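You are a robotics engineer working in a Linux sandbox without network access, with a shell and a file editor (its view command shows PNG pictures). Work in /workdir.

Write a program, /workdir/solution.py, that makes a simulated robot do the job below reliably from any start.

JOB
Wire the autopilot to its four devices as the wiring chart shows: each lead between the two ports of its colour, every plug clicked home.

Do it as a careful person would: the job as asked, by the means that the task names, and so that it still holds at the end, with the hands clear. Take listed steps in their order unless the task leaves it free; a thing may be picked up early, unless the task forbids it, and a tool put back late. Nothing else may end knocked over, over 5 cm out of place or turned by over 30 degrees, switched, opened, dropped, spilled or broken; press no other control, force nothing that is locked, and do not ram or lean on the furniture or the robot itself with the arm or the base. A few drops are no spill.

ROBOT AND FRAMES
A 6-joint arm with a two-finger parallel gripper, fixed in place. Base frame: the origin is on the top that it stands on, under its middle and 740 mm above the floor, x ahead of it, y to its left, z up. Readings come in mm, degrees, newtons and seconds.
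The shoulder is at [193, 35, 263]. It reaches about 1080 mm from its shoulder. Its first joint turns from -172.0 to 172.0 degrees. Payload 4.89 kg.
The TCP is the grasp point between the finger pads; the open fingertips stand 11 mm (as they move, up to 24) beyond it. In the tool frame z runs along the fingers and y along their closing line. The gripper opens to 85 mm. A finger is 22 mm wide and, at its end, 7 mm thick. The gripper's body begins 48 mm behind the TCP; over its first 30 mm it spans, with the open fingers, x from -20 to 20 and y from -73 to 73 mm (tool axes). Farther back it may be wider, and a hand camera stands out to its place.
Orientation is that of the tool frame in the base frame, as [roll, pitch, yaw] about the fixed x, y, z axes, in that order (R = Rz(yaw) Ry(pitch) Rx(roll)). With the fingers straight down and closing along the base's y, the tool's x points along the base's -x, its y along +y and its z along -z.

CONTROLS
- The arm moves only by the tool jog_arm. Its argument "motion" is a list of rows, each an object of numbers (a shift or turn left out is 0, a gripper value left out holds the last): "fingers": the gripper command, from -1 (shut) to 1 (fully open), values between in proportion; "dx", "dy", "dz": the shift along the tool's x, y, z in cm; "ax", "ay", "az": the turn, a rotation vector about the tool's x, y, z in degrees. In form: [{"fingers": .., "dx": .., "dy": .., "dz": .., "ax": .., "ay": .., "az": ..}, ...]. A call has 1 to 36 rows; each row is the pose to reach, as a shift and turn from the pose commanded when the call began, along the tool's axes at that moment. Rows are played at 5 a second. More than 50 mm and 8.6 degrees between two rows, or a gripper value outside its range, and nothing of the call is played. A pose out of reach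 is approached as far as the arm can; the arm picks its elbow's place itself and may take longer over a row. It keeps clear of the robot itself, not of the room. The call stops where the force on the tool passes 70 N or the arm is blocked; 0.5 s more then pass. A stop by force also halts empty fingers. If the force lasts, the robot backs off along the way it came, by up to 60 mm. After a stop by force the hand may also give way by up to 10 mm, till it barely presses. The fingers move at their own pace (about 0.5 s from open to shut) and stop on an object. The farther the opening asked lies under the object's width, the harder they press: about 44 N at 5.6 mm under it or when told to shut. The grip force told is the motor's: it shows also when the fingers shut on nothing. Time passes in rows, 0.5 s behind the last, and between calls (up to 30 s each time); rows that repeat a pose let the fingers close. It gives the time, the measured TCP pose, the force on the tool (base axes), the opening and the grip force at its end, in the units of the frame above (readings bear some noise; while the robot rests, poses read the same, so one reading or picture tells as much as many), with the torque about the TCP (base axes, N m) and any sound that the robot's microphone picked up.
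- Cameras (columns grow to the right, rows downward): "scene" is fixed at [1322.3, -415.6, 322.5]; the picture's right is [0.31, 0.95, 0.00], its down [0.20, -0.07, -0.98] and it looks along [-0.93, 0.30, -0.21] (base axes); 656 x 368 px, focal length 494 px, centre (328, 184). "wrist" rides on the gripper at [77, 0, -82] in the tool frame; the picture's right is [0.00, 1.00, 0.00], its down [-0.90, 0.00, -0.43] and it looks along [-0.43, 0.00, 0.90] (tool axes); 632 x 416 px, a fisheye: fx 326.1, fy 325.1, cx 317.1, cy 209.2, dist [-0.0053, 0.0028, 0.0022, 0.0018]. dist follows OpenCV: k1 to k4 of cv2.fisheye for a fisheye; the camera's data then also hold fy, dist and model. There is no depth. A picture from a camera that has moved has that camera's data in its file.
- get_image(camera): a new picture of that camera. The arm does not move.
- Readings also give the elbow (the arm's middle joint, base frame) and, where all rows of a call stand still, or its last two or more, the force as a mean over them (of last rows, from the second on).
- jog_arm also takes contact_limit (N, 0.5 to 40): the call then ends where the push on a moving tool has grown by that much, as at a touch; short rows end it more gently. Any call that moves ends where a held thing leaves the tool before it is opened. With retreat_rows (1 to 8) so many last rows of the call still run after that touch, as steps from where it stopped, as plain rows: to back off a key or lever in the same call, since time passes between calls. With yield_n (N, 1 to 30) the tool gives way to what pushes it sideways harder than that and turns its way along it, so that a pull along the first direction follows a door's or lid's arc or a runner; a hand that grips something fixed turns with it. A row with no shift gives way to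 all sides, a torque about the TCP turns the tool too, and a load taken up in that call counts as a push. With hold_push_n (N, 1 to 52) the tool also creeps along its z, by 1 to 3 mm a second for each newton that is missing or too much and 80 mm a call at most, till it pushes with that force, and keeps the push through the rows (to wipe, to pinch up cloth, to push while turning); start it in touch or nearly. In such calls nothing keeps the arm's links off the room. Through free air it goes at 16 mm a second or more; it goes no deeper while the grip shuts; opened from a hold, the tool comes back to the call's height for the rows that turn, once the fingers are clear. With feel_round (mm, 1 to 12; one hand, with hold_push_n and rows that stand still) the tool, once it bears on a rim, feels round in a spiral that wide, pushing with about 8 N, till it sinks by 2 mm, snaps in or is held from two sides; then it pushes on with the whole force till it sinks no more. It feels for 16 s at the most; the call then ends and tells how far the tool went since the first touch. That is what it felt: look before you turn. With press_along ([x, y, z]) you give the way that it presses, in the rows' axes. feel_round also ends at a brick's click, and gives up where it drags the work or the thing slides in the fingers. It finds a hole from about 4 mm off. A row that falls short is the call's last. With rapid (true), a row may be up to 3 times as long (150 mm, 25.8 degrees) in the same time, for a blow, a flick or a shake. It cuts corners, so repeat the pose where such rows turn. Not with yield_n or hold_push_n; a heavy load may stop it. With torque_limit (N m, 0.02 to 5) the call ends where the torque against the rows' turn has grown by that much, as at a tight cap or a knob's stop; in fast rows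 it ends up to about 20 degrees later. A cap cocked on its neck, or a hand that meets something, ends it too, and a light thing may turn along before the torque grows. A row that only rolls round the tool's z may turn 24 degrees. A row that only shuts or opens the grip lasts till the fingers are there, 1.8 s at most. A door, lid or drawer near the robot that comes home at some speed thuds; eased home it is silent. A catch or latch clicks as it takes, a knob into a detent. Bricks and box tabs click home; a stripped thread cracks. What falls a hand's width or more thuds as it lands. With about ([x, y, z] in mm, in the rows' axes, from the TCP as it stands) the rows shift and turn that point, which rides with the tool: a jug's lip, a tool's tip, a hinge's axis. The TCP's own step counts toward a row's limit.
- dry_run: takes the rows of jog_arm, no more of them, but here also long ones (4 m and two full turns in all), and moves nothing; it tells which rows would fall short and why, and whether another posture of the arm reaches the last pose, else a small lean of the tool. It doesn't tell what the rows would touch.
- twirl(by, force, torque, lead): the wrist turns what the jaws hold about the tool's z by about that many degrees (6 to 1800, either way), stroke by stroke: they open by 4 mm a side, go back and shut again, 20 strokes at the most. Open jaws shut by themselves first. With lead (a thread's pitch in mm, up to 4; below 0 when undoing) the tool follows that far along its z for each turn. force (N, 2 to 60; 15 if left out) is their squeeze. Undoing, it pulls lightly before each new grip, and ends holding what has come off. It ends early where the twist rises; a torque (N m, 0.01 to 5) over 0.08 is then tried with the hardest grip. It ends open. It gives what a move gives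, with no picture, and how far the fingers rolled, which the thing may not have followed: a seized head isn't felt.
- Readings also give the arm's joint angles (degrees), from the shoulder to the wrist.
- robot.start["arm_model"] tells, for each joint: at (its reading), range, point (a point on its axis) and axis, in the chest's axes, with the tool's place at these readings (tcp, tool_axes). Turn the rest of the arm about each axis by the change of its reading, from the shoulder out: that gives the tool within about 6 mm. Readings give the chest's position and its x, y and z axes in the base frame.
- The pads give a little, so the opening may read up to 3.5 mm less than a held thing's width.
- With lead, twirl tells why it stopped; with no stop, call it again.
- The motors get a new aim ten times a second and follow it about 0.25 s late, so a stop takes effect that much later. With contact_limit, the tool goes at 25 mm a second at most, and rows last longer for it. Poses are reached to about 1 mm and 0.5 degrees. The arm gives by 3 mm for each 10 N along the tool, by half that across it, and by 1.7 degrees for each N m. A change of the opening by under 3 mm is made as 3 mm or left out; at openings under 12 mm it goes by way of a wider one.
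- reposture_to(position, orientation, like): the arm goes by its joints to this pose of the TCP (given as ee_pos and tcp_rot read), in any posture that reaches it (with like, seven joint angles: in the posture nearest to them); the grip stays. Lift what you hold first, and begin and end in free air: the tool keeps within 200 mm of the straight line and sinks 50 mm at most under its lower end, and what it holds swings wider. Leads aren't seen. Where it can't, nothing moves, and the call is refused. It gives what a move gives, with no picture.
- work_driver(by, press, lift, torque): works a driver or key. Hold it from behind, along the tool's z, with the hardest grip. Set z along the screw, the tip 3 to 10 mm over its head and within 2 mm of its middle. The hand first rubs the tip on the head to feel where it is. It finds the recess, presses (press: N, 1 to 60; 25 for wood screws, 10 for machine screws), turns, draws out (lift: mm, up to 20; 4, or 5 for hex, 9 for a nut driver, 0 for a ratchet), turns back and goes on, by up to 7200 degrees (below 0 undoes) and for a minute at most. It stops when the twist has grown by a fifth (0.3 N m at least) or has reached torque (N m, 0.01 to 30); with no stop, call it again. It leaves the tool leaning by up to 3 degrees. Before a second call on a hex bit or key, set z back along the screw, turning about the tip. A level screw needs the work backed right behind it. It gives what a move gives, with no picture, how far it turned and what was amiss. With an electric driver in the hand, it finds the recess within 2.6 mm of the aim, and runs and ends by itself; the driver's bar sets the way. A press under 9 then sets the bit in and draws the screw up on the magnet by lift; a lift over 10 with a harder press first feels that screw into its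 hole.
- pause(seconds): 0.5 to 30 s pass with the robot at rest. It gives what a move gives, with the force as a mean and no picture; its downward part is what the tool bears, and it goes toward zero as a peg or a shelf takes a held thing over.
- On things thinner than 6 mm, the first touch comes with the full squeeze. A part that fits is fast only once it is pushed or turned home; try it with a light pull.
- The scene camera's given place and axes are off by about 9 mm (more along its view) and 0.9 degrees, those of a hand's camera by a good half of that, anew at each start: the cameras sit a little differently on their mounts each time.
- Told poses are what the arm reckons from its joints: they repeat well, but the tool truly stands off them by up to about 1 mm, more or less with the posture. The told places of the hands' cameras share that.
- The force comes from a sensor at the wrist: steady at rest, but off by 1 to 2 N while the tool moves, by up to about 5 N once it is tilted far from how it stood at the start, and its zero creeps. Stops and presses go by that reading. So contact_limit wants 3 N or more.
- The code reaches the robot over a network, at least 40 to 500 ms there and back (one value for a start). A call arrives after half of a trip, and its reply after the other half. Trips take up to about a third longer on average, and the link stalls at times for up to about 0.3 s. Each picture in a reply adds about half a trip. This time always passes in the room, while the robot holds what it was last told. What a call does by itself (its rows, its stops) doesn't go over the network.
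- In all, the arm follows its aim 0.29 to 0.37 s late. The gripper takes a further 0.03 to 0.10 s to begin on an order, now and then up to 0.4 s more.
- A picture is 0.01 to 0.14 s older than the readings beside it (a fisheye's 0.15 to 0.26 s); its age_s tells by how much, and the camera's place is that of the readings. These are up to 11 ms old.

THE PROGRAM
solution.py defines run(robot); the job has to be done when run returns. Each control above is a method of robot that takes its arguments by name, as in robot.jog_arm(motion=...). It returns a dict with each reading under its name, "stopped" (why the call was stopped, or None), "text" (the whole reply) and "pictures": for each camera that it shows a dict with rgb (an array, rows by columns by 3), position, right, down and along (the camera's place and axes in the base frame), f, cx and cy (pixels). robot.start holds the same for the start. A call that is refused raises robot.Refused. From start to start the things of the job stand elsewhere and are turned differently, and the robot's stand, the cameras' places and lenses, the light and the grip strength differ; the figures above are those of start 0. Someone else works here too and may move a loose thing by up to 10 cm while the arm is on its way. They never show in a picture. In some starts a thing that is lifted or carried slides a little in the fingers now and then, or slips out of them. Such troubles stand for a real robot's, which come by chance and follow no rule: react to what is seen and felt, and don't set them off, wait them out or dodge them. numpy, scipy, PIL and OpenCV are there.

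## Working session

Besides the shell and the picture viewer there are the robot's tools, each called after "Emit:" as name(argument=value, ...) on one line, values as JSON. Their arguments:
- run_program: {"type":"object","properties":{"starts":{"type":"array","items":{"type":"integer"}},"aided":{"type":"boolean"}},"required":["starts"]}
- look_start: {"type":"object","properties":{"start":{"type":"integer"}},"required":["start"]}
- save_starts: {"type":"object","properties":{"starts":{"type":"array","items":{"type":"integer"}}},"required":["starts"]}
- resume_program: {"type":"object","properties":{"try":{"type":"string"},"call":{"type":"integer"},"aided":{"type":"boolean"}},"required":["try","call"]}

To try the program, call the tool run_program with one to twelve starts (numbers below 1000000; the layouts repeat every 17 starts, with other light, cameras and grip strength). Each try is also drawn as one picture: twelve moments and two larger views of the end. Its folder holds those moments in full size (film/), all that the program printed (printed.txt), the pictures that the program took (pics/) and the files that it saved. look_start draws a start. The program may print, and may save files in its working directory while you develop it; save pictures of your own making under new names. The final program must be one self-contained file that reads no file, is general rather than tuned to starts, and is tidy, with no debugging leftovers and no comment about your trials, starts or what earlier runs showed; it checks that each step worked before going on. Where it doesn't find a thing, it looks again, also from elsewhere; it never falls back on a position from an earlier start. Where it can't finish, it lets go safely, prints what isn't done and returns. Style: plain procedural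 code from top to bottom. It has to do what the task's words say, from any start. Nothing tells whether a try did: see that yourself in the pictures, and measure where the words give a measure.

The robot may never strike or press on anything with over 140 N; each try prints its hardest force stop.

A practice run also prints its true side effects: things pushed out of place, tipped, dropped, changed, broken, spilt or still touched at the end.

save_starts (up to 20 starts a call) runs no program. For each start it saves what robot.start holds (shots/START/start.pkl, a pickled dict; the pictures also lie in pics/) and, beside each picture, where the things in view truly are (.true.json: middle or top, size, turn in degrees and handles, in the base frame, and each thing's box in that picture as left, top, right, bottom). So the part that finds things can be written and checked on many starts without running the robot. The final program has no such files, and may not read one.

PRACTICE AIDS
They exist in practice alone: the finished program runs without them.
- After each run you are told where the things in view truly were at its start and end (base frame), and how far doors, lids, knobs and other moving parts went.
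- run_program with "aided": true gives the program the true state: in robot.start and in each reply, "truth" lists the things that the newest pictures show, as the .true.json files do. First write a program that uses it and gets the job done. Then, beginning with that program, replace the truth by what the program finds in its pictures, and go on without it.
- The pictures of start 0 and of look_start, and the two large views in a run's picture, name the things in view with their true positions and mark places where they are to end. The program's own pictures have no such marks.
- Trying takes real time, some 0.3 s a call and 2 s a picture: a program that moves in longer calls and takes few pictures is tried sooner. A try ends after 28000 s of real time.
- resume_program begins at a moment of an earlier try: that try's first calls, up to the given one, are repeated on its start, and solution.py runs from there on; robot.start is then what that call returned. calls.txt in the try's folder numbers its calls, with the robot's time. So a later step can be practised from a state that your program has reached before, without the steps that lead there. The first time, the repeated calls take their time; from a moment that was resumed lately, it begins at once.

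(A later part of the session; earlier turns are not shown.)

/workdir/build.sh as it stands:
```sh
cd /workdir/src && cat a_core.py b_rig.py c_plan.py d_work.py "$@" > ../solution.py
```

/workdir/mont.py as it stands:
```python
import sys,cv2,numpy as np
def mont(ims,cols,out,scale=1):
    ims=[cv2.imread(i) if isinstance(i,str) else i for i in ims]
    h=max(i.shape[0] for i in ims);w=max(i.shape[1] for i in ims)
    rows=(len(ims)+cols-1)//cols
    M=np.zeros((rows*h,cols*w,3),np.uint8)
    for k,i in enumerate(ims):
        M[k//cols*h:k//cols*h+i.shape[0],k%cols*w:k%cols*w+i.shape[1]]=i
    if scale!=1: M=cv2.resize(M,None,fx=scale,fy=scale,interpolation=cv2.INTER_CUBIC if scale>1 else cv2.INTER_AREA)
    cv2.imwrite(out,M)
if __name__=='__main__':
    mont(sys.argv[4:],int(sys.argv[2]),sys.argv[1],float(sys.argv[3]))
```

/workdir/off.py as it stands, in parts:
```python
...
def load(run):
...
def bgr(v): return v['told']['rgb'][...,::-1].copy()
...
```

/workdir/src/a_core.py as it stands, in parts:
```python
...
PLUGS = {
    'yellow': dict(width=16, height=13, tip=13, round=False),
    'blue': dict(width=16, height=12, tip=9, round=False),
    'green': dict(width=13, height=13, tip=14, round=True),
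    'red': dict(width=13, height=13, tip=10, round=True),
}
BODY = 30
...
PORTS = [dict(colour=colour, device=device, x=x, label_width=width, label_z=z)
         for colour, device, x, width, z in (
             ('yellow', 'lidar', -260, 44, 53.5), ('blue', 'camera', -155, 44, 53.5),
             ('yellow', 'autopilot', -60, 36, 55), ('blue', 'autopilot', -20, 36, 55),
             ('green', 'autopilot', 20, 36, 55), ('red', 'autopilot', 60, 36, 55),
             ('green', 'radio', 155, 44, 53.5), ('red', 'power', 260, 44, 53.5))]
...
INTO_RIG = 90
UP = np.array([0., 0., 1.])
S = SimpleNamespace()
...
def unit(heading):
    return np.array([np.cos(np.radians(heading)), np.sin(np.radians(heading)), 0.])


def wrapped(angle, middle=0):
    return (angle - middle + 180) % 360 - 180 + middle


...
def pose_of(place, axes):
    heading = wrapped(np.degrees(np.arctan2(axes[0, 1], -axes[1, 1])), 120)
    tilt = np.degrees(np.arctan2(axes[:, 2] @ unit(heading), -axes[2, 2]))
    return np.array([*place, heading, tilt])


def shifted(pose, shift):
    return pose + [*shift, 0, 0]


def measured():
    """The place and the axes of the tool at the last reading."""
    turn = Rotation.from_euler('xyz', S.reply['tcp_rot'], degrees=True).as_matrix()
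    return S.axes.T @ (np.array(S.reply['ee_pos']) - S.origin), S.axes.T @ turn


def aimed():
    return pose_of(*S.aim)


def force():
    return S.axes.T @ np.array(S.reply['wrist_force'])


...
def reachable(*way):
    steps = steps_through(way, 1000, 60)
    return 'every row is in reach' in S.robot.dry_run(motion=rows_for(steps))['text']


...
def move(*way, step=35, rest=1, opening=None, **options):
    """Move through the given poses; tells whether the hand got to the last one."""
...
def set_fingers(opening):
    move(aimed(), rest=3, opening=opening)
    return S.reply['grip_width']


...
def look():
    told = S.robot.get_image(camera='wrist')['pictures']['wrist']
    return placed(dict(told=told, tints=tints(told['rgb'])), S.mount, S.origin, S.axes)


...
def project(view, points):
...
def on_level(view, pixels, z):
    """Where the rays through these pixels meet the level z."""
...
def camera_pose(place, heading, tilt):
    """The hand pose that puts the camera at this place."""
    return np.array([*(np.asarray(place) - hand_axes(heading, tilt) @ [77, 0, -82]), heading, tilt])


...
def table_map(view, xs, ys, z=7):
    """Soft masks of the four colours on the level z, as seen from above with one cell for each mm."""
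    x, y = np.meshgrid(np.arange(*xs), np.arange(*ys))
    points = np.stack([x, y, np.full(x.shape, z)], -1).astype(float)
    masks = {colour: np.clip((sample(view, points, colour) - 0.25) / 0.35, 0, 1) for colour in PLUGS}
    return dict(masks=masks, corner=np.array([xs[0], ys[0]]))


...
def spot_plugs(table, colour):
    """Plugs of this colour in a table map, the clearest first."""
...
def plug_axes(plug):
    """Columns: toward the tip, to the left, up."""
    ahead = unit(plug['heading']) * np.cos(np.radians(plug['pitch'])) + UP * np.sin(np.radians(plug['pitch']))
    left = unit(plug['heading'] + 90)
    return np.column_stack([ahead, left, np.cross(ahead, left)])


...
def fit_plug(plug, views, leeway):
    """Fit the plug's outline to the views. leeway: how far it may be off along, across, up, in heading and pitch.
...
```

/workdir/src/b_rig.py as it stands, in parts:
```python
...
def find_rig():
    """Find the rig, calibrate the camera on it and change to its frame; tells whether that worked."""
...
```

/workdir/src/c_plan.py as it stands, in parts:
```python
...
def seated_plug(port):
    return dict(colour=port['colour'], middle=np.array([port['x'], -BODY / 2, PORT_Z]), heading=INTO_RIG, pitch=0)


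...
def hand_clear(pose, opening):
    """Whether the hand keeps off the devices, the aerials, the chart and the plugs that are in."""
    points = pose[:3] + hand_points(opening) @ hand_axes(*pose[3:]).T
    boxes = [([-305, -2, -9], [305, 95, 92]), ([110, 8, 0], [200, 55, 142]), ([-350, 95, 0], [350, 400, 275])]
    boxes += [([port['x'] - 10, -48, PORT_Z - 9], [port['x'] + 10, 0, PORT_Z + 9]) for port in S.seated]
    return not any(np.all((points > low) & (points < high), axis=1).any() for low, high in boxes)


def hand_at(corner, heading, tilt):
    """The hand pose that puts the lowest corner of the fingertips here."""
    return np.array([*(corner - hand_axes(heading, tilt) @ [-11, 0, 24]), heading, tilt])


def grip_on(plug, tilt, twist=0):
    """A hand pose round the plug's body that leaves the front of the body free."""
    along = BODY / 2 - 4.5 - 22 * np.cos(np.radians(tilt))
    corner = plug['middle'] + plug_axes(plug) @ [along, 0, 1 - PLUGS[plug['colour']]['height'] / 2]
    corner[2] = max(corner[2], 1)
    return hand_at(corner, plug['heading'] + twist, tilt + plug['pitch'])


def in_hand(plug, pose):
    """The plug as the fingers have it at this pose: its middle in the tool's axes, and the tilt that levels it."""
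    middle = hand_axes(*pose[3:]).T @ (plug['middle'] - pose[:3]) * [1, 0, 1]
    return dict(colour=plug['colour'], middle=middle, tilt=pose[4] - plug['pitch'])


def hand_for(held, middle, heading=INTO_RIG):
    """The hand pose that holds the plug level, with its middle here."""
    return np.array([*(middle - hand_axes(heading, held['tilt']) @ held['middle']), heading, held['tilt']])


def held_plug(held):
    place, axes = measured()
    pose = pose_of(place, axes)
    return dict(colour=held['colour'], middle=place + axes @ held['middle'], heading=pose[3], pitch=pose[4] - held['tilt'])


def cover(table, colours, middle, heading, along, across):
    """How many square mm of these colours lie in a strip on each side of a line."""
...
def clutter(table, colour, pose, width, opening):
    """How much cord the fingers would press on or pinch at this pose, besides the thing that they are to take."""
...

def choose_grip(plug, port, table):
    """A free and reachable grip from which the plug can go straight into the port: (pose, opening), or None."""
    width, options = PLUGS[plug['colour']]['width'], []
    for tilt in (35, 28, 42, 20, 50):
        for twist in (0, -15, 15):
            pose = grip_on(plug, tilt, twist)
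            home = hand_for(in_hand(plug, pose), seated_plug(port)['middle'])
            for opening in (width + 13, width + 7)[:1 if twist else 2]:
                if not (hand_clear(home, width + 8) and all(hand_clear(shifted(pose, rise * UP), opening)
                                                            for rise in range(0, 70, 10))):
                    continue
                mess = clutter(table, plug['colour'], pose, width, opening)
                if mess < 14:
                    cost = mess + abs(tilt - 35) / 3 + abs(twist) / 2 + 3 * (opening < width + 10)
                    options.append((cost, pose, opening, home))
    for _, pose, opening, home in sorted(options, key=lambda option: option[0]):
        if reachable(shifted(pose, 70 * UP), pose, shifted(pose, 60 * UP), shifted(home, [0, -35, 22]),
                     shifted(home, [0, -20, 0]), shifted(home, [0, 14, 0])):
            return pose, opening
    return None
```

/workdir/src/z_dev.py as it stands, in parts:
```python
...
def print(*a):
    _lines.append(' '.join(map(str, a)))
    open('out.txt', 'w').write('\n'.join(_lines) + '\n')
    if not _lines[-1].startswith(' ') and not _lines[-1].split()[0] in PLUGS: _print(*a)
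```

View /workdir/tmp/a.png

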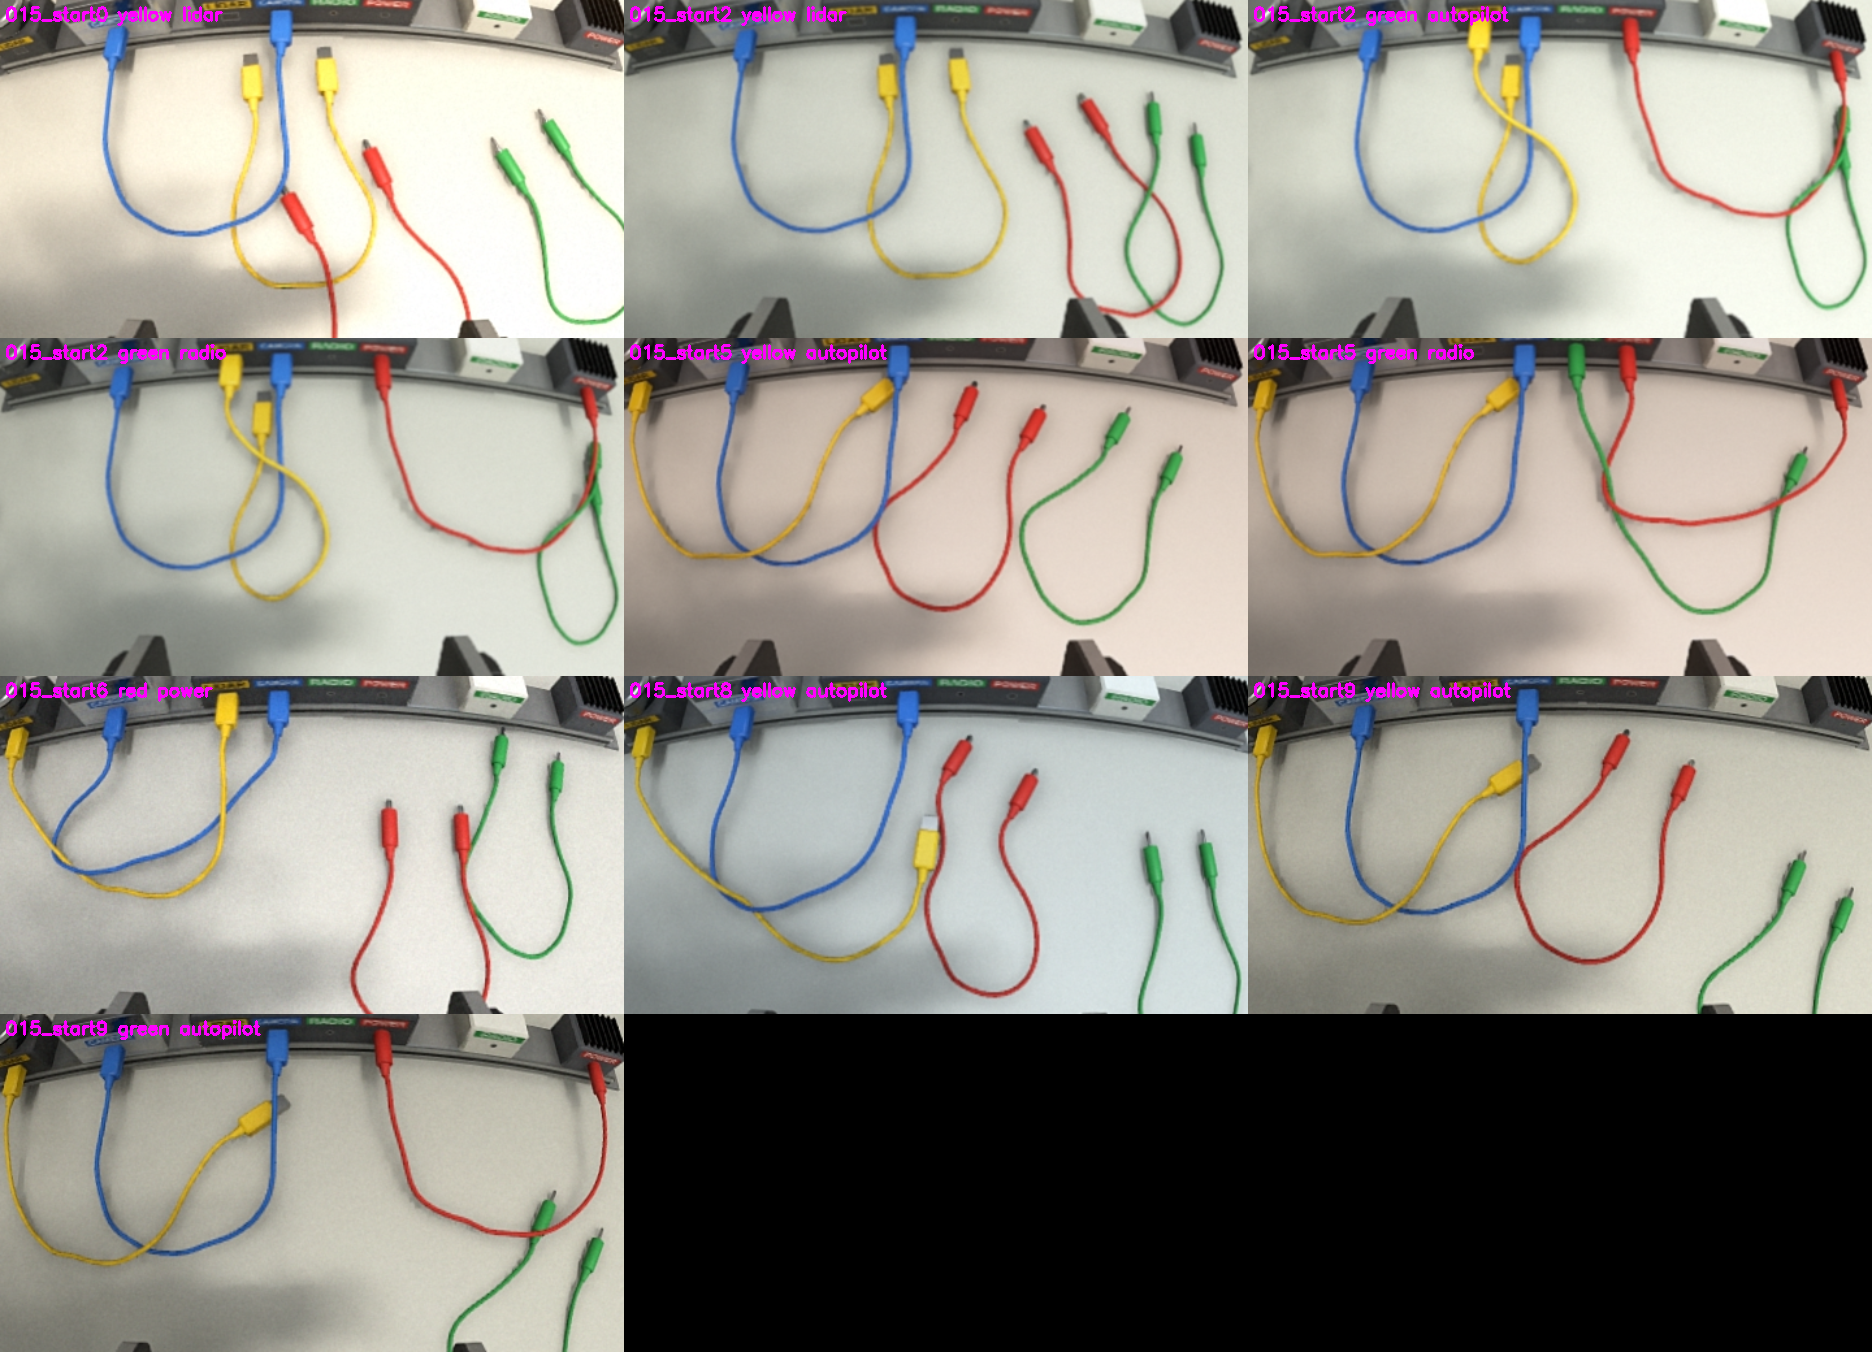

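```bash
cd /workdir && cat > v2.py <<'E'
from off import *
# in-hand pictures: run first last
L,V=load(sys.argv[1]); H=[v for v in V if v['meta']['stack'][0] in('pick_up','plug_in') or 'pick_up' in v['meta']['stack'] or 'plug_in' in v['meta']['stack']]
ims=[]
for k,v in list(enumerate(H))[int(sys.argv[2]):int(sys.argv[3])]:
    im=cv2.resize(bgr(v)[160:380,237:397],None,fx=2.2,fy=2.2,interpolation=cv2.INTER_CUBIC); cv2.putText(im,f"{k} call{v['i']} w{v['reply']['grip_width']}",(5,20),0,.6,(255,0,255),2); ims.append(im)
mont(ims,5,'tmp/a.png')
E
python v2.py 015_start6 10 15; grep -h width runs/015_start*/out.txt | awk '{print $3}' | paste -sd' '
```

```text
43.4 43.6 43.6 43.4 43.7 43.8 43.9 34.9 35.2 34.8 34.5 34.9 34.1 33.7 33.8 33.6 33.5 34.1 34.2 33.8 33.5 34.0 33.8 34.0 33.7 28.5 28.6 28.7 28.2 28.1 28.8 28.7 28.9 28.6 29.1 28.3 28.9 28.6
```

View /workdir/tmp/a.png

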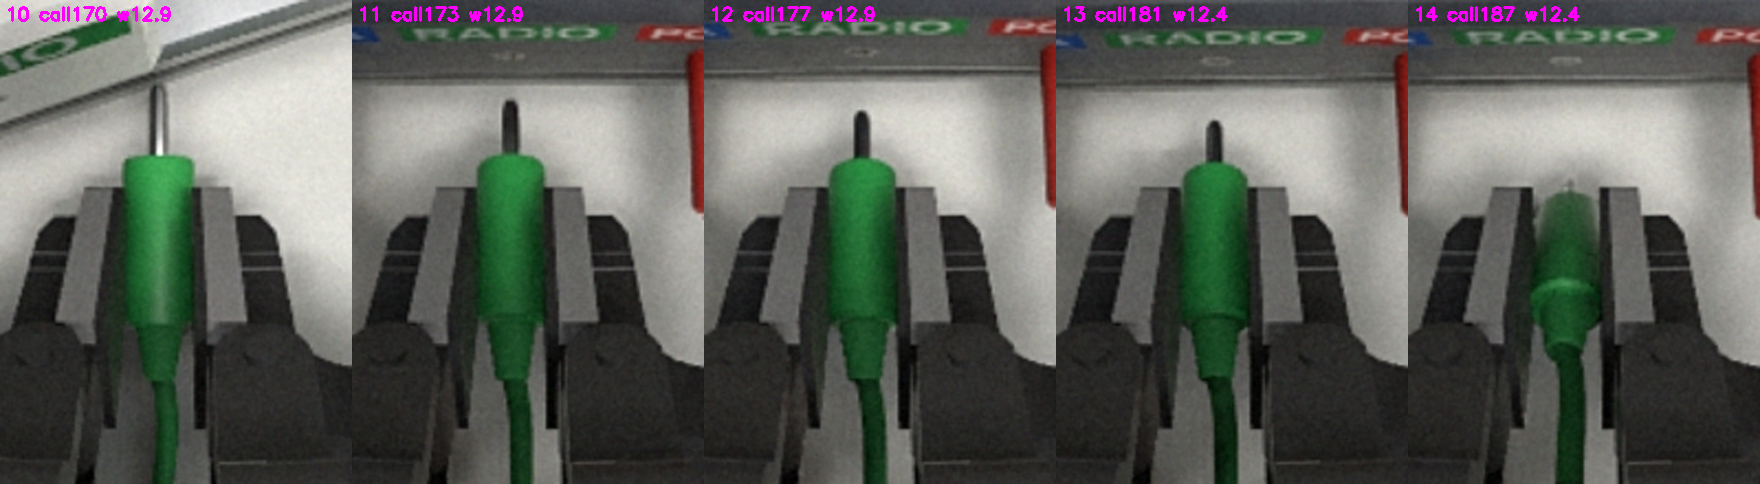

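```bash
cd /workdir/src && python - <<'E'
s=open('c_plan.py').read()
a=s.index("def choose_grip")
s=s[:a]+'''def way_clear(pose, opening):
    return all(hand_clear(shifted(pose, rise * UP), opening) for rise in range(0, 80, 10))


def free_grips(plug, port, table):
    """Free grips from which the plug can go straight into the port, the best first: (pose, opening, pose at home)."""
    width, grips = PLUGS[plug['colour']]['width'], []
    for tilt in (35, 28, 42, 20, 50):
        for twist in (0, -15, 15):
            pose = grip_on(plug, tilt, twist)
            home = hand_for(in_hand(plug, pose), seated_plug(port)['middle'])
            for opening in (width + 13, width + 7)[:1 if twist else 2]:
                mess = clutter(table, plug['colour'], pose, width, opening)
                if mess < 14 and hand_clear(home, width + 8) and way_clear(pose, opening):
                    cost = mess + abs(tilt - 35) / 3 + abs(twist) / 2 + 3 * (opening < width + 10)
                    grips.append((cost, pose, opening, home))
    return [grip[1:] for grip in sorted(grips, key=lambda grip: grip[0])]


def choose_grip(plug, port, table):
    for pose, opening, home in free_grips(plug, port, table):
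        if reachable(shifted(pose, 70 * UP), pose, shifted(pose, 60 * UP), shifted(home, [0, -35, 22]),
                     shifted(home, [0, -20, 0]), shifted(home, [0, 14, 0])):
            return pose, opening
    return None


def follow_lead(plug, table):
    """Places on the plug and on along its cord: (mm behind the plug's middle, place, heading toward the tip)."""
    heading = plug['heading']
    line = [(behind, plug['middle'] - behind * unit(heading), heading) for behind in range(-5, 26, 6)]
    others = [colour for colour in PLUGS if colour != plug['colour']]

    def shown(way):
        strip = line[-1][1], way, (-16, -2), (0.5, 2)
        return min(1, (cover(table, [plug['colour']], *strip) + 0.4 * cover(table, others, *strip)) / 56)

    while line[-1][0] < 150:
        heading += max(range(-40, 41, 5), key=lambda turn: shown(heading + turn) - abs(turn) / 300)
        if shown(heading) < 0.25:
            break
        line.append((line[-1][0] + 6, line[-1][1] - 6 * unit(heading), wrapped(heading, 120)))
    return line


def choose_hold(plug, table):
    """A free place to take the lead by, as near to the plug as may be: (pose, opening, mm behind), or None."""
    line, holds = follow_lead(plug, table), []
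    for k, (behind, place, heading) in enumerate(line):
        on_body = behind < 20
        if not on_body and behind < 40:
            continue
        width = PLUGS[plug['colour']]['width'] if on_body else 6
        for tilt in (12, 25, 0, 40):
            pose = hand_at(place * [1, 1, 0] + UP, line[max(k - 1, 0)][2], tilt)
            for opening in (width + 12, width + 7):
                mess = clutter(table, plug['colour'], pose, width, opening)
                if mess < 60 and way_clear(pose, opening):
                    holds.append((2 * mess + abs(behind - 13) / 3 + abs(tilt - 12) / 3 + 8 * (opening < width + 10),
                                  pose, opening, behind))
    for _, pose, opening, behind in sorted(holds, key=lambda hold: hold[0])[:40]:
        if reachable(shifted(pose, 70 * UP), pose, shifted(pose, 60 * UP)):
            return pose, opening, behind
    return None


def free_spots(plug, port, table):
    """Places where the plug, pointing at the rig, would lie free to be gripped; the best first."""
    others = [colour for colour in PLUGS if colour != plug['colour']]
    spots = []
    for x in range(-240, 301, 15):
        for y in range(-190, -64, 15):
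            spot = np.array([x, y, PLUGS[plug['colour']]['height'] / 2])
            mess = (cover(table, others, spot, INTO_RIG, (-40, 45), (0.5, 36))
                    + 2 * cover(table, others, spot, INTO_RIG, (-25, 25), (0.5, 24))
                    + 0.3 * cover(table, [plug['colour']], spot, INTO_RIG, (-25, 25), (0.5, 24)))
            mess += sum(300 for other in S.seated if abs(other['x'] - x) < 42 and y > -150)
            mess += sum(4 * max(0, np.hypot(other['x'] - x, y) - 210) for other in S.seated
                        if other['colour'] == plug['colour'])
            detour = np.linalg.norm(spot - plug['middle']) + 0.4 * abs(x - port['x']) + 0.3 * abs(y + 90)
            spots.append((mess + 0.6 * detour, spot))
    return [spot for _, spot in sorted(spots, key=lambda spot: spot[0])]


def burial(plug, port, plugs):
    """How far putting this plug into this port is likely to lay its lead over other loose plugs."""
    mates = [other for other in plugs if other is not plug and other['colour'] == plug['colour']]
    ends = [other['x'] for other in S.seated if other['colour'] == plug['colour']]
    course = [[port['x'], 0], [port['x'], -125]]
    if ends:
        depth = -235 + 0.35 * abs(ends[0] - port['x'])
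        course += [[0.7 * port['x'] + 0.3 * ends[0], depth], [0.3 * port['x'] + 0.7 * ends[0], depth], [ends[0], -125]]
    elif mates:
        course.append((mates[0]['middle'] - 130 * unit(mates[0]['heading']))[:2])
    points = np.concatenate([np.linspace(a, b, 25) for a, b in zip(course, course[1:])])
    gaps = [np.linalg.norm(points - other['middle'][:2], axis=1).min() for other in plugs if other is not plug]
    return sum(np.clip((42 - gap) / 20, 0, 1) for gap in gaps)


def next_job(table, plugs, tries):
    """The loose plug and the open port to do next: one that lies free, buries no other and leaves no twist."""
    jobs = []
    for plug in plugs:
        ports = [port for port in PORTS if port['colour'] == plug['colour'] and port not in S.seated]
        mates = [other for other in plugs if other is not plug and other['colour'] == plug['colour']]
        for port in ports:
            twisted = (len(ports) == 2 and len(mates) == 1
                       and (plug['middle'][0] < mates[0]['middle'][0]) != (port is ports[0]))
            cost = (burial(plug, port, plugs) + 0.9 * twisted + 1.5 * (not free_grips(plug, port, table))
                    + 0.7 * tries[port['x']] + 0.2 * (len(ports) == 1) - 0.5 * plug['score'])
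            jobs.append((cost, plug, port))
    return min(jobs, key=lambda job: job[0])[1:] if jobs else None
'''
open('c_plan.py','w').write(s)
E
cat > d_work.py <<'E'


# ---------------------------------------------------------------- looking about

def travel(pose, height=130, **options):
    """Go to a pose over everything that lies before the rig."""
    way = [np.array([*end[:2], max(end[2], height), *end[3:]]) for end in (aimed(), pose)]
    return move(*way, pose, **options)


def look_from(poses, height=130):
    """A view from the first of these poses that the hand can take, or None."""
    for pose in poses:
        if hand_clear(pose, 85) and reachable(pose) and travel(pose, height, rest=3, opening=85):
            return look()
    return None


def overview(x, y):
    """Look at the table before the rig from above; gives the table map and the loose plugs in it."""
    view = look_from(camera_pose([x * share, y, 320], INTO_RIG, 30) for share in (1, 0.5, 0)) or look()
    table = table_map(view, (-560, 560), (-420, 30))
    taken = [on_level(view, project(view, seated_plug(port)['middle'][None]), 7)[0] for port in S.seated]
    plugs = []
    for colour in PLUGS:
        if any(port['colour'] == colour and port not in S.seated for port in PORTS):
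            plugs += [plug for plug in spot_plugs(table, colour) if plug['middle'][1] < 0
                      and all(np.linalg.norm(plug['middle'] - place) > 18 for place in taken)][:2]
    return table, plugs


def examine(plug):
    """Look at a plug from close by and from two sides; gives its pose and the table map round it, or None."""
    views = []
    for aside in (60, -60, 0, 100, -100):
        place = (plug['middle'] + aside * unit(plug['heading'] + 90) - 10 * unit(plug['heading']))[:2]
        leans = (np.clip(plug['heading'], 60, 120), 22), (INTO_RIG, 35), (120, 40)
        view = look_from((camera_pose([*place, 195], *lean) for lean in leans), height=80)
        views += [view] if view else []
        if len(views) == 2:
            break
    if not views:
        return None
    x, y = plug['middle'][:2].astype(int)
    maps = [table_map(view, (x - 190, x + 190), (y - 190, y + 190), z=5) for view in views]
    near = [other for table in maps for other in spot_plugs(table, plug['colour'])
            if np.linalg.norm(other['middle'] - plug['middle']) < 20]
    if not near:
        return None
    flat = max(near, key=lambda other: other['score'])
    plug = fit_plug(flat, views, [6, 6, 6, 15, 10])
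    print('   seen', plug['middle'].round(1), np.round([plug['heading'], plug['pitch'], plug['misfit']], 2).tolist(), len(views))
    if abs(plug['pitch']) < 3 and plug['middle'][2] < flat['middle'][2] + 2.5:
        plug = fit_plug(flat, views, [6, 6, 1e-3, 15, 1e-3])
    masks = {colour: np.max([table['masks'][colour] for table in maps], axis=0) for colour in PLUGS}
    return plug, dict(maps[0], masks=masks)


def inspect_ports():
    """Look at every port from close by; gives for each, by its place, the plug that is in it, home or not."""
    found = {}
    for ports in (PORTS[:2], PORTS[2:6], PORTS[6:]):
        x = np.mean([port['x'] for port in ports])
        view = look_from(camera_pose([x + shift, y, 200], INTO_RIG, tilt)
                         for shift, y, tilt in ((0, -55, 35), (20, -70, 42), (50, -90, 45)))
        for port in ports if view else []:
            plug = fit_plug(seated_plug(port), [view], [8, 1, 0.3, 3, 1])
            print('   port', port['x'], (plug['middle'] - seated_plug(port)['middle']).round(1), round(plug['misfit'], 2))
            if plug['misfit'] < 0.15:
                found[port['x']] = plug
    return found


# ---------------------------------------------------------------- handling one plug

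def check_held(held, view):
    """The held plug with its place in the fingers as the view shows it, or None if it is not there."""
    expected = held_plug(held)
    seen = fit_plug(expected, [view], [8, 1, 1e-3, 2, 1e-3])
    slide = (seen['middle'] - expected['middle']) @ plug_axes(expected)
    print('   held', slide[:2].round(2), np.round([seen['heading'] - expected['heading'], seen['misfit'], seen['swell']], 2))
    if seen['misfit'] > 0.12:
        return None
    place, axes = measured()
    return dict(held, middle=axes.T @ (seen['middle'] - place))


def come_down(plug, pose, opening):
    """Bring the open fingers down to this pose, unless the plug has been moved meanwhile."""
    travel(shifted(pose, 55 * UP), height=80, opening=opening, rest=3)
    again = fit_plug(plug, [look()], [4, 4, 1e-3, 6, 1e-3])
    print('   again', (again['middle'] - plug['middle']).round(1), round(again['misfit'], 2), pose.round(), opening)
    if again['misfit'] > 0.3 or np.linalg.norm(again['middle'] - plug['middle']) > 3.5:
        return False
    if move(shifted(pose, 16 * UP), step=8, contact_limit=6):
        move(pose, step=2.5, contact_limit=6)
    print('   down', (aimed() - pose).round(1), force().round(1))
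    return aimed()[2] < pose[2] + 3


def let_go(opening):
    set_fingers(opening)
    move(shifted(aimed(), 60 * UP - 12 * unit(aimed()[3])), step=15)


def pick_up(plug, pose, opening):
    """Grip the plug; gives how it is held, or None."""
    held = None
    if come_down(plug, pose, opening):
        width = set_fingers(0)
        print('   width', width, S.reply['gripper_force'])
        if abs(width - PLUGS[plug['colour']]['width']) < 1.5:
            held = check_held(in_hand(plug, pose_of(*measured())), look())
    if held is None:
        let_go(opening)
    return held


def draw_out(plug):
    """Raise what is gripped a little and, if the plug lies close to the rig, draw it out from under things."""
    tip = plug['middle'] + (BODY / 2 + PLUGS[plug['colour']]['tip']) * unit(plug['heading'])
    overhang = 60 if any(abs(port['x'] - tip[0]) < 30 for port in S.seated) else 12
    back = max(0, tip[1] + overhang, plug['middle'][1] + 30)
    start = aimed()
    return move(shifted(start, [0, 0, 2]), shifted(start, [0, -back, 6]), step=6, rest=0, contact_limit=7)


def lay_down(spots, behind, tilt):
    """Lay the plug that hangs or is held this far before the fingers on the first reachable spot."""
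    drop = 0 if behind < 20 else behind + 25
    top = max(aimed()[2], drop + 70)
    for spot in spots[:25]:
        for lean in (tilt,) if behind < 20 else (20, 35):
            end = hand_at(spot * [1, 1, 0] + [0, -behind, 3 + 0.05 * drop], INTO_RIG, lean)
            touch = shifted(end, [0, 0.8 * drop, drop + 5])
            way = [np.array([*pose[:2], top, *pose[3:]]) for pose in (aimed(), touch)] + [touch, end]
            if way_clear(end, 30) and hand_clear(touch, 30) and reachable(*way):
                print('   lay', spot, behind)
                return move(*way, step=6, contact_limit=7)
    return False


def pull_free(plug, port, near, table):
    """Take a plug that cannot be gripped for its port, by its body or its cord, to a free spot."""
    hold = choose_hold(plug, near)
    if hold is None:
        print('   no hold')
        return
    pose, opening, behind = hold
    if come_down(plug, pose, opening):
        width = set_fingers(0)
        print('   cord', behind, width)
        if width > 1 and not (draw_out(plug) and lay_down(free_spots(plug, port, table), behind, pose[4])):
            print('   tow stopped', S.reply['stopped'], force().round(1))
            lower()
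    let_go(opening)


def lower():
    """Bring what is held down to the table, clear of the rig."""
    here = aimed()
    here[1] = min(here[1], -100)
    move(here, [*here[:2], 32, *here[3:]], step=5, contact_limit=7)


def short_of_home(held):
    return -BODY / 2 - held_plug(held)['middle'][1]


def push_home(held):
    """Push the plug straight ahead, harder only while its tip is in the port; tells whether it clicked."""
    idle = force()
    for limit in (20, 26, 30):
        binding = (force() - idle) * [1, 0, 1]
        start = shifted(aimed(), 0.18 * binding * (np.linalg.norm(binding) > 1.5))
        move(shifted(start, [0, 1, 0]), shifted(start, [0, short_of_home(held) + 12, 0]),
             step=1.2, rest=0, contact_limit=limit)
        print('   push', limit, 'snap' in S.reply['text'], round(short_of_home(held), 1), (force() - idle).round(1))
        if 'snap' in S.reply['text']:
            return True
        if not 1 < short_of_home(held) < 7.2:
            break
    return False


def plug_in(held, port):
    """Carry the gripped plug to the port and push it home; tells whether it clicked."""
    tip = PLUGS[held['colour']]['tip']
    gate = seated_plug(port)['middle'] - [0, tip + 4, 0]
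    before = hand_for(held, gate)
    over = shifted(before, [0, -14, 24])
    if not (draw_out(held_plug(held))
            and move([*aimed()[:2], over[2], *aimed()[3:]], over, step=8, rest=0, contact_limit=9)
            and move(before, step=5, rest=2, contact_limit=9)):
        print('   carry stopped', S.reply['stopped'], force().round(1))
        return False
    for aside, rise in ((0, 0), (0, 1), (0, -1.3), (0.8, 0), (-0.8, 0)):
        held = check_held(held, look()) if S.reply['grip_width'] > 8 else None
        if held is None or np.linalg.norm(held['middle'] - held['gripped']) > 3:
            break
        move(hand_for(held, gate + [aside, 0, rise]), step=3)
        if push_home(held):
            return True
        move(shifted(aimed(), [0, short_of_home(held) - tip - 6, 0]), step=3, rest=2)
    move(shifted(aimed(), [0, -20, 0]), step=5, contact_limit=9)
    return False


def wire(plug, port, table):
    """One try at putting this loose plug into this port; tells whether it clicked."""
    seen = examine(plug)
    if seen is None:
        print('   not seen')
        return False
    plug, near = seen
    grip = choose_grip(plug, port, near)
    if grip is None:
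        print('   no grip')
        pull_free(plug, port, near, table)
        return False
    held = pick_up(plug, *grip)
    if held is None:
        return False
    clicked = plug_in(dict(held, gripped=held['middle']), port)
    if not clicked and S.reply['grip_width'] > 8:
        lay_down(free_spots(plug, port, table), 7, held['tilt']) or lower()
    let_go(PLUGS[port['colour']]['width'] + 9)
    return clicked


# ---------------------------------------------------------------- the job

def run(robot):
    S.robot, S.reply, S.seated = robot, robot.start, []
    S.origin, S.axes, S.mount = np.zeros(3), np.eye(3), np.zeros(6)
    S.aim, S.readings = measured(), 1
    if not find_rig():
        print('Nothing is wired: the rig was not found.')
        return
    tries = {port['x']: 0 for port in PORTS}
    for _ in range(16):
        table, plugs = overview(0, -200)
        job = next_job(table, plugs, tries)
        if job is None:
            break
        plug, port = job
        print(port['colour'], port['device'])
        if wire(plug, port, table):
            S.seated.append(port)
        else:
            tries[port['x']] += 1
    inspect_ports()
    print('DONE', len(S.seated), S.reply['clock'], list(tries.values()))
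E
sh ../build.sh z_dev.py
```

```text
(no output)
```

Emit:
run_program(starts=[0,2,5,6,8,9])

```text
start 0: the program ran to its end; ended at 550 s after 242 calls; force stops 0; side effects: none; picture: runs/016_start0/film.png
truly, at the start (base frame, mm): yellow lead middle [534.0, -171.0, 3.0]; yellow plug middle [495.0, -69.0, 7.0], turned 5.0 degrees; yellow plug middle [555.0, -63.0, 7.0], turned 4.0 degrees; blue lead middle [286.0, -183.0, 3.0]; blue plug middle [313.0, -79.0, 6.0], turned -31.0 degrees; blue plug middle [364.0, -109.0, 6.0], turned -31.0 degrees; green lead middle [784.0, -212.0, 3.0]; green plug middle [703.0, -137.0, 7.0], turned 31.0 degrees; green plug middle [754.0, -105.0, 7.0], turned 31.0 degrees; red lead middle [608.0, -254.0, 3.0]; red plug middle [531.0, -177.0, 7.0], turned 28.0 degrees; red plug middle [592.0, -142.0, 7.0], turned 23.0 degrees
truly, at the end (base frame, mm): yellow lead middle [395.0, -132.0, 24.0]; yellow plug middle [280.0, -38.0, 40.0], turned 0.0 degrees; yellow plug middle [480.0, -38.0, 40.0], turned 0.0 degrees; blue lead middle [426.0, -136.0, 21.0]; blue plug middle [385.0, -39.0, 40.0], turned 0.0 degrees; blue plug middle [520.0, -39.0, 40.0], turned 0.0 degrees; green lead middle [627.0, -122.0, 28.0]; green plug middle [695.0, -37.0, 40.0], turned 0.0 degrees; green plug middle [560.0, -37.0, 40.0], turned 0.0 degrees; red lead middle [685.0, -130.0, 42.0]; red plug middle [800.0, -39.0, 40.0], turned -1.0 degrees; red plug middle [600.0, -39.0, 40.0], turned -179.0 degrees; wiring chart middle [509.0, 248.0, 133.0], turned -4.0 degrees
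rig at [540.7 -24.3  -0. ], from 46 label sightings that agree to 0.25 px
DONE 8 548.8 [0, 0, 0, 0, 0, 0, 0, 0]

start 2: the program ran to its end; ended at 760 s after 466 calls; force stops 0; side effects: none; picture: runs/016_start2/film.png
truly, at the start (base frame, mm): yellow lead middle [338.0, -432.0, 3.0]; yellow plug middle [382.0, -332.0, 7.0], turned -39.0 degrees; yellow plug middle [428.0, -370.0, 7.0], turned -39.0 degrees; blue lead middle [120.0, -367.0, 3.0]; blue plug middle [169.0, -271.0, 6.0], turned -43.0 degrees; blue plug middle [213.0, -312.0, 6.0], turned -43.0 degrees; green lead middle [461.0, -609.0, 4.0]; green plug middle [534.0, -515.0, 7.0], turned -49.0 degrees; green plug middle [548.0, -566.0, 7.0], turned -45.0 degrees; red lead middle [425.0, -566.0, 4.0]; red plug middle [429.0, -459.0, 7.0], turned -19.0 degrees; red plug middle [487.0, -476.0, 7.0], turned -16.0 degrees
truly, at the end (base frame, mm): yellow lead middle [265.0, -338.0, 28.0]; yellow plug middle [382.0, -295.0, 40.0], turned -48.0 degrees; yellow plug middle [185.0, -257.0, 9.0], turned 10.0 degrees; blue lead middle [295.0, -351.0, 19.0]; blue plug middle [315.0, -230.0, 40.0], turned -45.0 degrees; blue plug middle [409.0, -325.0, 39.0], turned -47.0 degrees; green lead middle [416.0, -473.0, 19.0]; green plug middle [441.0, -352.0, 40.0], turned -45.0 degrees; green plug middle [536.0, -447.0, 40.0], turned -45.0 degrees; red lead middle [470.0, -517.0, 18.0]; red plug middle [467.0, -381.0, 40.0], turned -45.0 degrees; red plug middle [609.0, -523.0, 40.0], turned -45.0 degrees; wiring chart middle [529.0, -139.0, 133.0], turned -36.0 degrees
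rig at [ 434.7 -328.2  -45. ], from 47 label sightings that agree to 0.27 px
DONE 7 759.5 [8, 0, 0, 0, 0, 0, 0, 1]

start 5: the program ran to its end; ended at 480 s after 266 calls; force stops 0; side effects: none; picture: runs/016_start5/film.png
truly, at the start (base frame, mm): yellow lead middle [495.0, -211.0, 4.0]; yellow plug middle [431.0, -121.0, 7.0], turned 20.0 degrees; yellow plug middle [488.0, -101.0, 7.0], turned 19.0 degrees; blue lead middle [310.0, -203.0, 3.0]; blue plug middle [292.0, -97.0, 6.0], turned -7.0 degrees; blue plug middle [352.0, -103.0, 6.0], turned -7.0 degrees; green lead middle [675.0, -176.0, 3.0]; green plug middle [708.0, -71.0, 7.0], turned -34.0 degrees; green plug middle [759.0, -104.0, 7.0], turned -33.0 degrees; red lead middle [559.0, -163.0, 3.0]; red plug middle [574.0, -59.0, 7.0], turned -21.0 degrees; red plug middle [629.0, -77.0, 7.0], turned -30.0 degrees; wiring chart middle [647.0, 206.0, 133.0], turned -9.0 degrees
truly, at the end (base frame, mm): yellow lead middle [382.0, -135.0, 22.0]; yellow plug middle [480.0, -37.0, 40.0], turned 0.0 degrees; blue lead middle [452.0, -140.0, 20.0]; blue plug middle [385.0, -40.0, 40.0], turned 0.0 degrees; blue plug middle [520.0, -39.0, 40.0], turned 0.0 degrees; green lead middle [651.0, -137.0, 22.0]; green plug middle [560.0, -37.0, 40.0], turned 1.0 degrees; green plug middle [695.0, -37.0, 40.0], turned 0.0 degrees; red lead middle [681.0, -129.0, 23.0]; red plug middle [600.0, -39.0, 40.0], turned 0.0 degrees; red plug middle [800.0, -39.0, 40.0], turned -1.0 degrees; wiring chart middle [647.0, 206.0, 133.0], turned -9.0 degrees
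rig at [540.4 -24.7  -0. ], from 45 label sightings that agree to 0.22 px
DONE 8 479.4 [0, 0, 0, 0, 0, 0, 1, 0]

start 6: the program ran to its end; ended at 482 s after 242 calls; force stops 0; side effects: none; picture: runs/016_start6/film.png
truly, at the start (base frame, mm): yellow lead middle [379.0, -212.0, 3.0]; yellow plug middle [416.0, -109.0, 7.0], turned -36.0 degrees; yellow plug middle [464.0, -144.0, 7.0], turned -36.0 degrees; blue lead middle [246.0, -245.0, 3.0]; blue plug middle [241.0, -137.0, 6.0], turned -14.0 degrees; blue plug middle [299.0, -151.0, 6.0], turned -14.0 degrees; green lead middle [718.0, -162.0, 3.0]; green plug middle [711.0, -48.0, 7.0], turned -18.0 degrees; green plug middle [768.0, -67.0, 7.0], turned -18.0 degrees; red lead middle [631.0, -232.0, 3.0]; red plug middle [604.0, -127.0, 7.0], turned -2.0 degrees; red plug middle [664.0, -129.0, 7.0], turned -2.0 degrees
truly, at the end (base frame, mm): yellow lead middle [382.0, -135.0, 22.0]; yellow plug middle [280.0, -37.0, 40.0], turned 0.0 degrees; yellow plug middle [480.0, -37.0, 40.0], turned 0.0 degrees; blue lead middle [452.0, -140.0, 20.0]; blue plug middle [385.0, -39.0, 40.0], turned 0.0 degrees; blue plug middle [520.0, -39.0, 40.0], turned 0.0 degrees; green lead middle [634.0, -140.0, 20.0]; green plug middle [560.0, -37.0, 40.0], turned 0.0 degrees; green plug middle [695.0, -37.0, 40.0], turned 0.0 degrees; red lead middle [700.0, -134.0, 22.0]; red plug middle [600.0, -39.0, 40.0], turned 0.0 degrees; red plug middle [800.0, -39.0, 40.0], turned -1.0 degrees; wiring chart middle [612.0, 225.0, 133.0], turned 9.0 degrees
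rig at [539.5 -23.7   0. ], from 47 label sightings that agree to 0.22 px
DONE 8 481.2 [0, 0, 0, 0, 0, 0, 0, 0]

start 8: the program ran to its end; ended at 641 s after 305 calls; force stops 0; side effects: none; picture: runs/016_start8/film.png
truly, at the start (base frame, mm): yellow lead middle [490.0, -292.0, 3.0]; yellow plug middle [474.0, -183.0, 7.0], turned -8.0 degrees; yellow plug middle [534.0, -192.0, 7.0], turned -8.0 degrees; blue lead middle [339.0, -231.0, 3.0]; blue plug middle [314.0, -126.0, 6.0], turned -3.0 degrees; blue plug middle [374.0, -129.0, 6.0], turned -3.0 degrees; green lead middle [761.0, -300.0, 3.0]; green plug middle [719.0, -198.0, 7.0], turned 6.0 degrees; green plug middle [779.0, -191.0, 7.0], turned 6.0 degrees; red lead middle [573.0, -232.0, 3.0]; red plug middle [558.0, -115.0, 7.0], turned -29.0 degrees; red plug middle [610.0, -145.0, 7.0], turned -29.0 degrees; wiring chart middle [545.0, 152.0, 133.0], turned 0.0 degrees
truly, at the end (base frame, mm): yellow lead middle [393.0, -183.0, 23.0]; yellow plug middle [280.0, -88.0, 40.0], turned 0.0 degrees; yellow plug middle [480.0, -88.0, 40.0], turned 0.0 degrees; blue lead middle [426.0, -185.0, 21.0]; blue plug middle [385.0, -89.0, 40.0], turned 0.0 degrees; blue plug middle [520.0, -89.0, 40.0], turned 0.0 degrees; green lead middle [634.0, -170.0, 21.0]; green plug middle [695.0, -87.0, 40.0], turned 0.0 degrees; green plug middle [560.0, -87.0, 40.0], turned 1.0 degrees; red lead middle [697.0, -180.0, 32.0]; red plug middle [800.0, -89.0, 40.0], turned 180.0 degrees; red plug middle [600.0, -89.0, 40.0], turned 0.0 degrees; wiring chart middle [545.0, 152.0, 133.0], turned 0.0 degrees
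rig at [539.6 -74.5   0. ], from 48 label sightings that agree to 0.26 px
DONE 8 640.4 [0, 0, 0, 0, 0, 0, 0, 2]

start 9: the program ran to its end; ended at 626 s after 286 calls; force stops 0; side effects: none; picture: runs/016_start9/film.png
truly, at the start (base frame, mm): yellow lead middle [525.0, -206.0, 5.0]; yellow plug middle [490.0, -103.0, 7.0], turned 3.0 degrees; yellow plug middle [547.0, -98.0, 9.0], turned 3.0 degrees; blue lead middle [378.0, -288.0, 2.0]; blue plug middle [293.0, -222.0, 6.0], turned 36.0 degrees; blue plug middle [341.0, -187.0, 6.0], turned 36.0 degrees; green lead middle [711.0, -268.0, 3.0]; green plug middle [740.0, -162.0, 7.0], turned -31.0 degrees; green plug middle [791.0, -193.0, 7.0], turned -31.0 degrees; red lead middle [570.0, -167.0, 3.0]; red plug middle [590.0, -62.0, 7.0], turned -27.0 degrees; red plug middle [644.0, -87.0, 7.0], turned -25.0 degrees
truly, at the end (base frame, mm): yellow lead middle [380.0, -133.0, 19.0]; yellow plug middle [280.0, -37.0, 40.0], turned 0.0 degrees; yellow plug middle [480.0, -37.0, 40.0], turned 0.0 degrees; blue lead middle [497.0, -95.0, 33.0]; blue plug middle [385.0, -39.0, 40.0], turned 0.0 degrees; blue plug middle [520.0, -40.0, 40.0], turned 0.0 degrees; green lead middle [595.0, -111.0, 35.0]; green plug middle [560.0, -37.0, 40.0], turned 0.0 degrees; green plug middle [695.0, -37.0, 40.0], turned -1.0 degrees; red lead middle [667.0, -116.0, 33.0]; red plug middle [600.0, -39.0, 40.0], turned 0.0 degrees; red plug middle [800.0, -39.0, 40.0], turned -1.0 degrees; wiring chart middle [538.0, 202.0, 133.0], turned -18.0 degrees
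rig at [540.6 -24.3  -0. ], from 46 label sightings that agree to 0.23 px
DONE 8 625.0 [1, 0, 1, 0, 0, 0, 0, 0]
```

```bash
cd /workdir && sed -n '1,400p' runs/016_start2/out.txt | grep -vE "^   (held|again)" | cut -c1-90 | tail -75 | paste -sd' ' | sed 's/  */ /g; s/ \(yellow\|blue\|red\|green\) /\n\1 /g'; cat > v3.py <<'E'
from off import *
# overviews of a run: run first last
L,V=load(sys.argv[1]); ov=[v for v in V if 'overview' in v['meta']['stack']]
names=[l for l in open(f'runs/{sys.argv[1]}/out.txt').read().split('\n') if l.split(' ')[0] in PLUGS]+['end']*9
ims=[]
for k,v in list(enumerate(ov))[int(sys.argv[2]):int(sys.argv[3])]:
    im=cv2.resize(bgr(v)[20:290,50:580],None,fx=1.15,fy=1.15); cv2.putText(im,f"{k} call{v['i']} {names[k]}",(5,300),0,.6,(255,0,255),2); ims.append(im)
mont(ims,3,'tmp/a.png')
E
python v3.py 016_start2 0 12
```

```text
 cord 13 16.0 lay [-105. -70. 6.5] 13 tow stopped stopped in row 23: the force on the tool changed by as much as was asked; t
green autopilot seen [197.7 -67.4 7.5] [77.98, 1.05, 0.0] 2 down [-0. 0.1 -0. -0. -0. ] [-0.4 -0.8 -1.4] width 12.9 35.6 push 20 True -0.0 [ 0.3 -1.4 -1.4]
yellow lidar seen [-49.4 -75.8 7.7] [97.39, -2.37, 0.03] 2 no grip down [-0. 0. -0.1 -0. -0. ] [ 0.1 -0.5 0.2] cord 43 6.8 lay [-225. -85. 6.5] 43
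green radio seen [240. -82.8 7.7] [35.7, 1.14, 0.0] 2 down [ 0. 0.1 0. -0. 0. ] [ 0.4 -1. 0.1] width 12.9 35.2 push 20 True -0.3 [-0.1 -2.2 -1.2]
yellow lidar seen [-224.3 -103.5 9.1] [147.73, -0.44, 0.0] 2 no grip down [ 0. 0. -0. -0. -0.] [ 0.1 -0.2 -0.1] cord 43 6.5 lay [-210. -70. 6.5] 43
red power seen [142.6 -44.8 7.2] [70.72, -1.56, 0.0] 2 no grip down [ 0. 0. -0.1 -0. -0. ] [-0. -0.6 -0.1] cord 61 3.1 lay [210. -85. 6.5] 61
red power seen [221.1 -89.9 7.8] [58.72, -4.36, 0.0] 2 down [-0. -0. 0. -0. 0.] [ 0.4 -0.7 -0.3] width 12.9 34.9 push 20 True 0.3 [-0.8 -2.1 0.9]
yellow lidar seen [-229.8 -86.8 9.8] [139.55, -0.39, 0.0] 2 no grip down [ 0. -0.2 -0. 0. 0. ] [ 0.1 -0.2 0. ] cord 43 6.1 lay [-210. -145. 6.5] 43
yellow lidar seen [-221.4 -146.3 9.6] [163.0, -0.3, 0.0] 2 no grip down [-0. 0.1 0. -0. 0. ] [ 0.6 -0.3 0.5] cord 43 6.8 lay [-225. -100. 6.5] 43
yellow lidar seen [-228.5 -109.6 10.4] [144.98, 0.2, 0.01] 2 no grip down [ 0.1 -0. 0. -0. 0. ] [ 0.2 -0.2 0.7] cord 43 6.5 lay [-210. -70. 6.5] 43
yellow lidar seen [-220.8 -81. 9.9] [128.79, -5.61, 0.04] 2 no grip down [ 0. -0. -0. 0. -0.] [-0. -0.1 0.1] cord 43 6.5 lay [-210. -145. 6.5] 43
yellow lidar seen [-232.2 -168.3 9.6] [168.35, 1.57, 0.08] 2 no grip down [ 0. 0. -0. -0. -0.] [0.4 0.2 0. ] cord 13 13.3 lay [-225. -130. 6.5] 13 port -260 [-0.5 19.7 -0.1] 0.19 port -155 [0.9 0.8 0. ] 0.0 port -60 [-1.3 -1. 0. ] 0.0 port -20 [-0.8 -0.4 -0. ] 0.01 port 20 [0.3 0.6 0. ] 0.01 port 60 [0.5 0.7 0. ] 0.01 port 155 [-0.1 0.1 -0. ] 0.01 port 260 [0.5 0.9 0. ] 0.0 DONE 7 759.5 [8, 0, 0, 0, 0, 0, 0, 1]
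```

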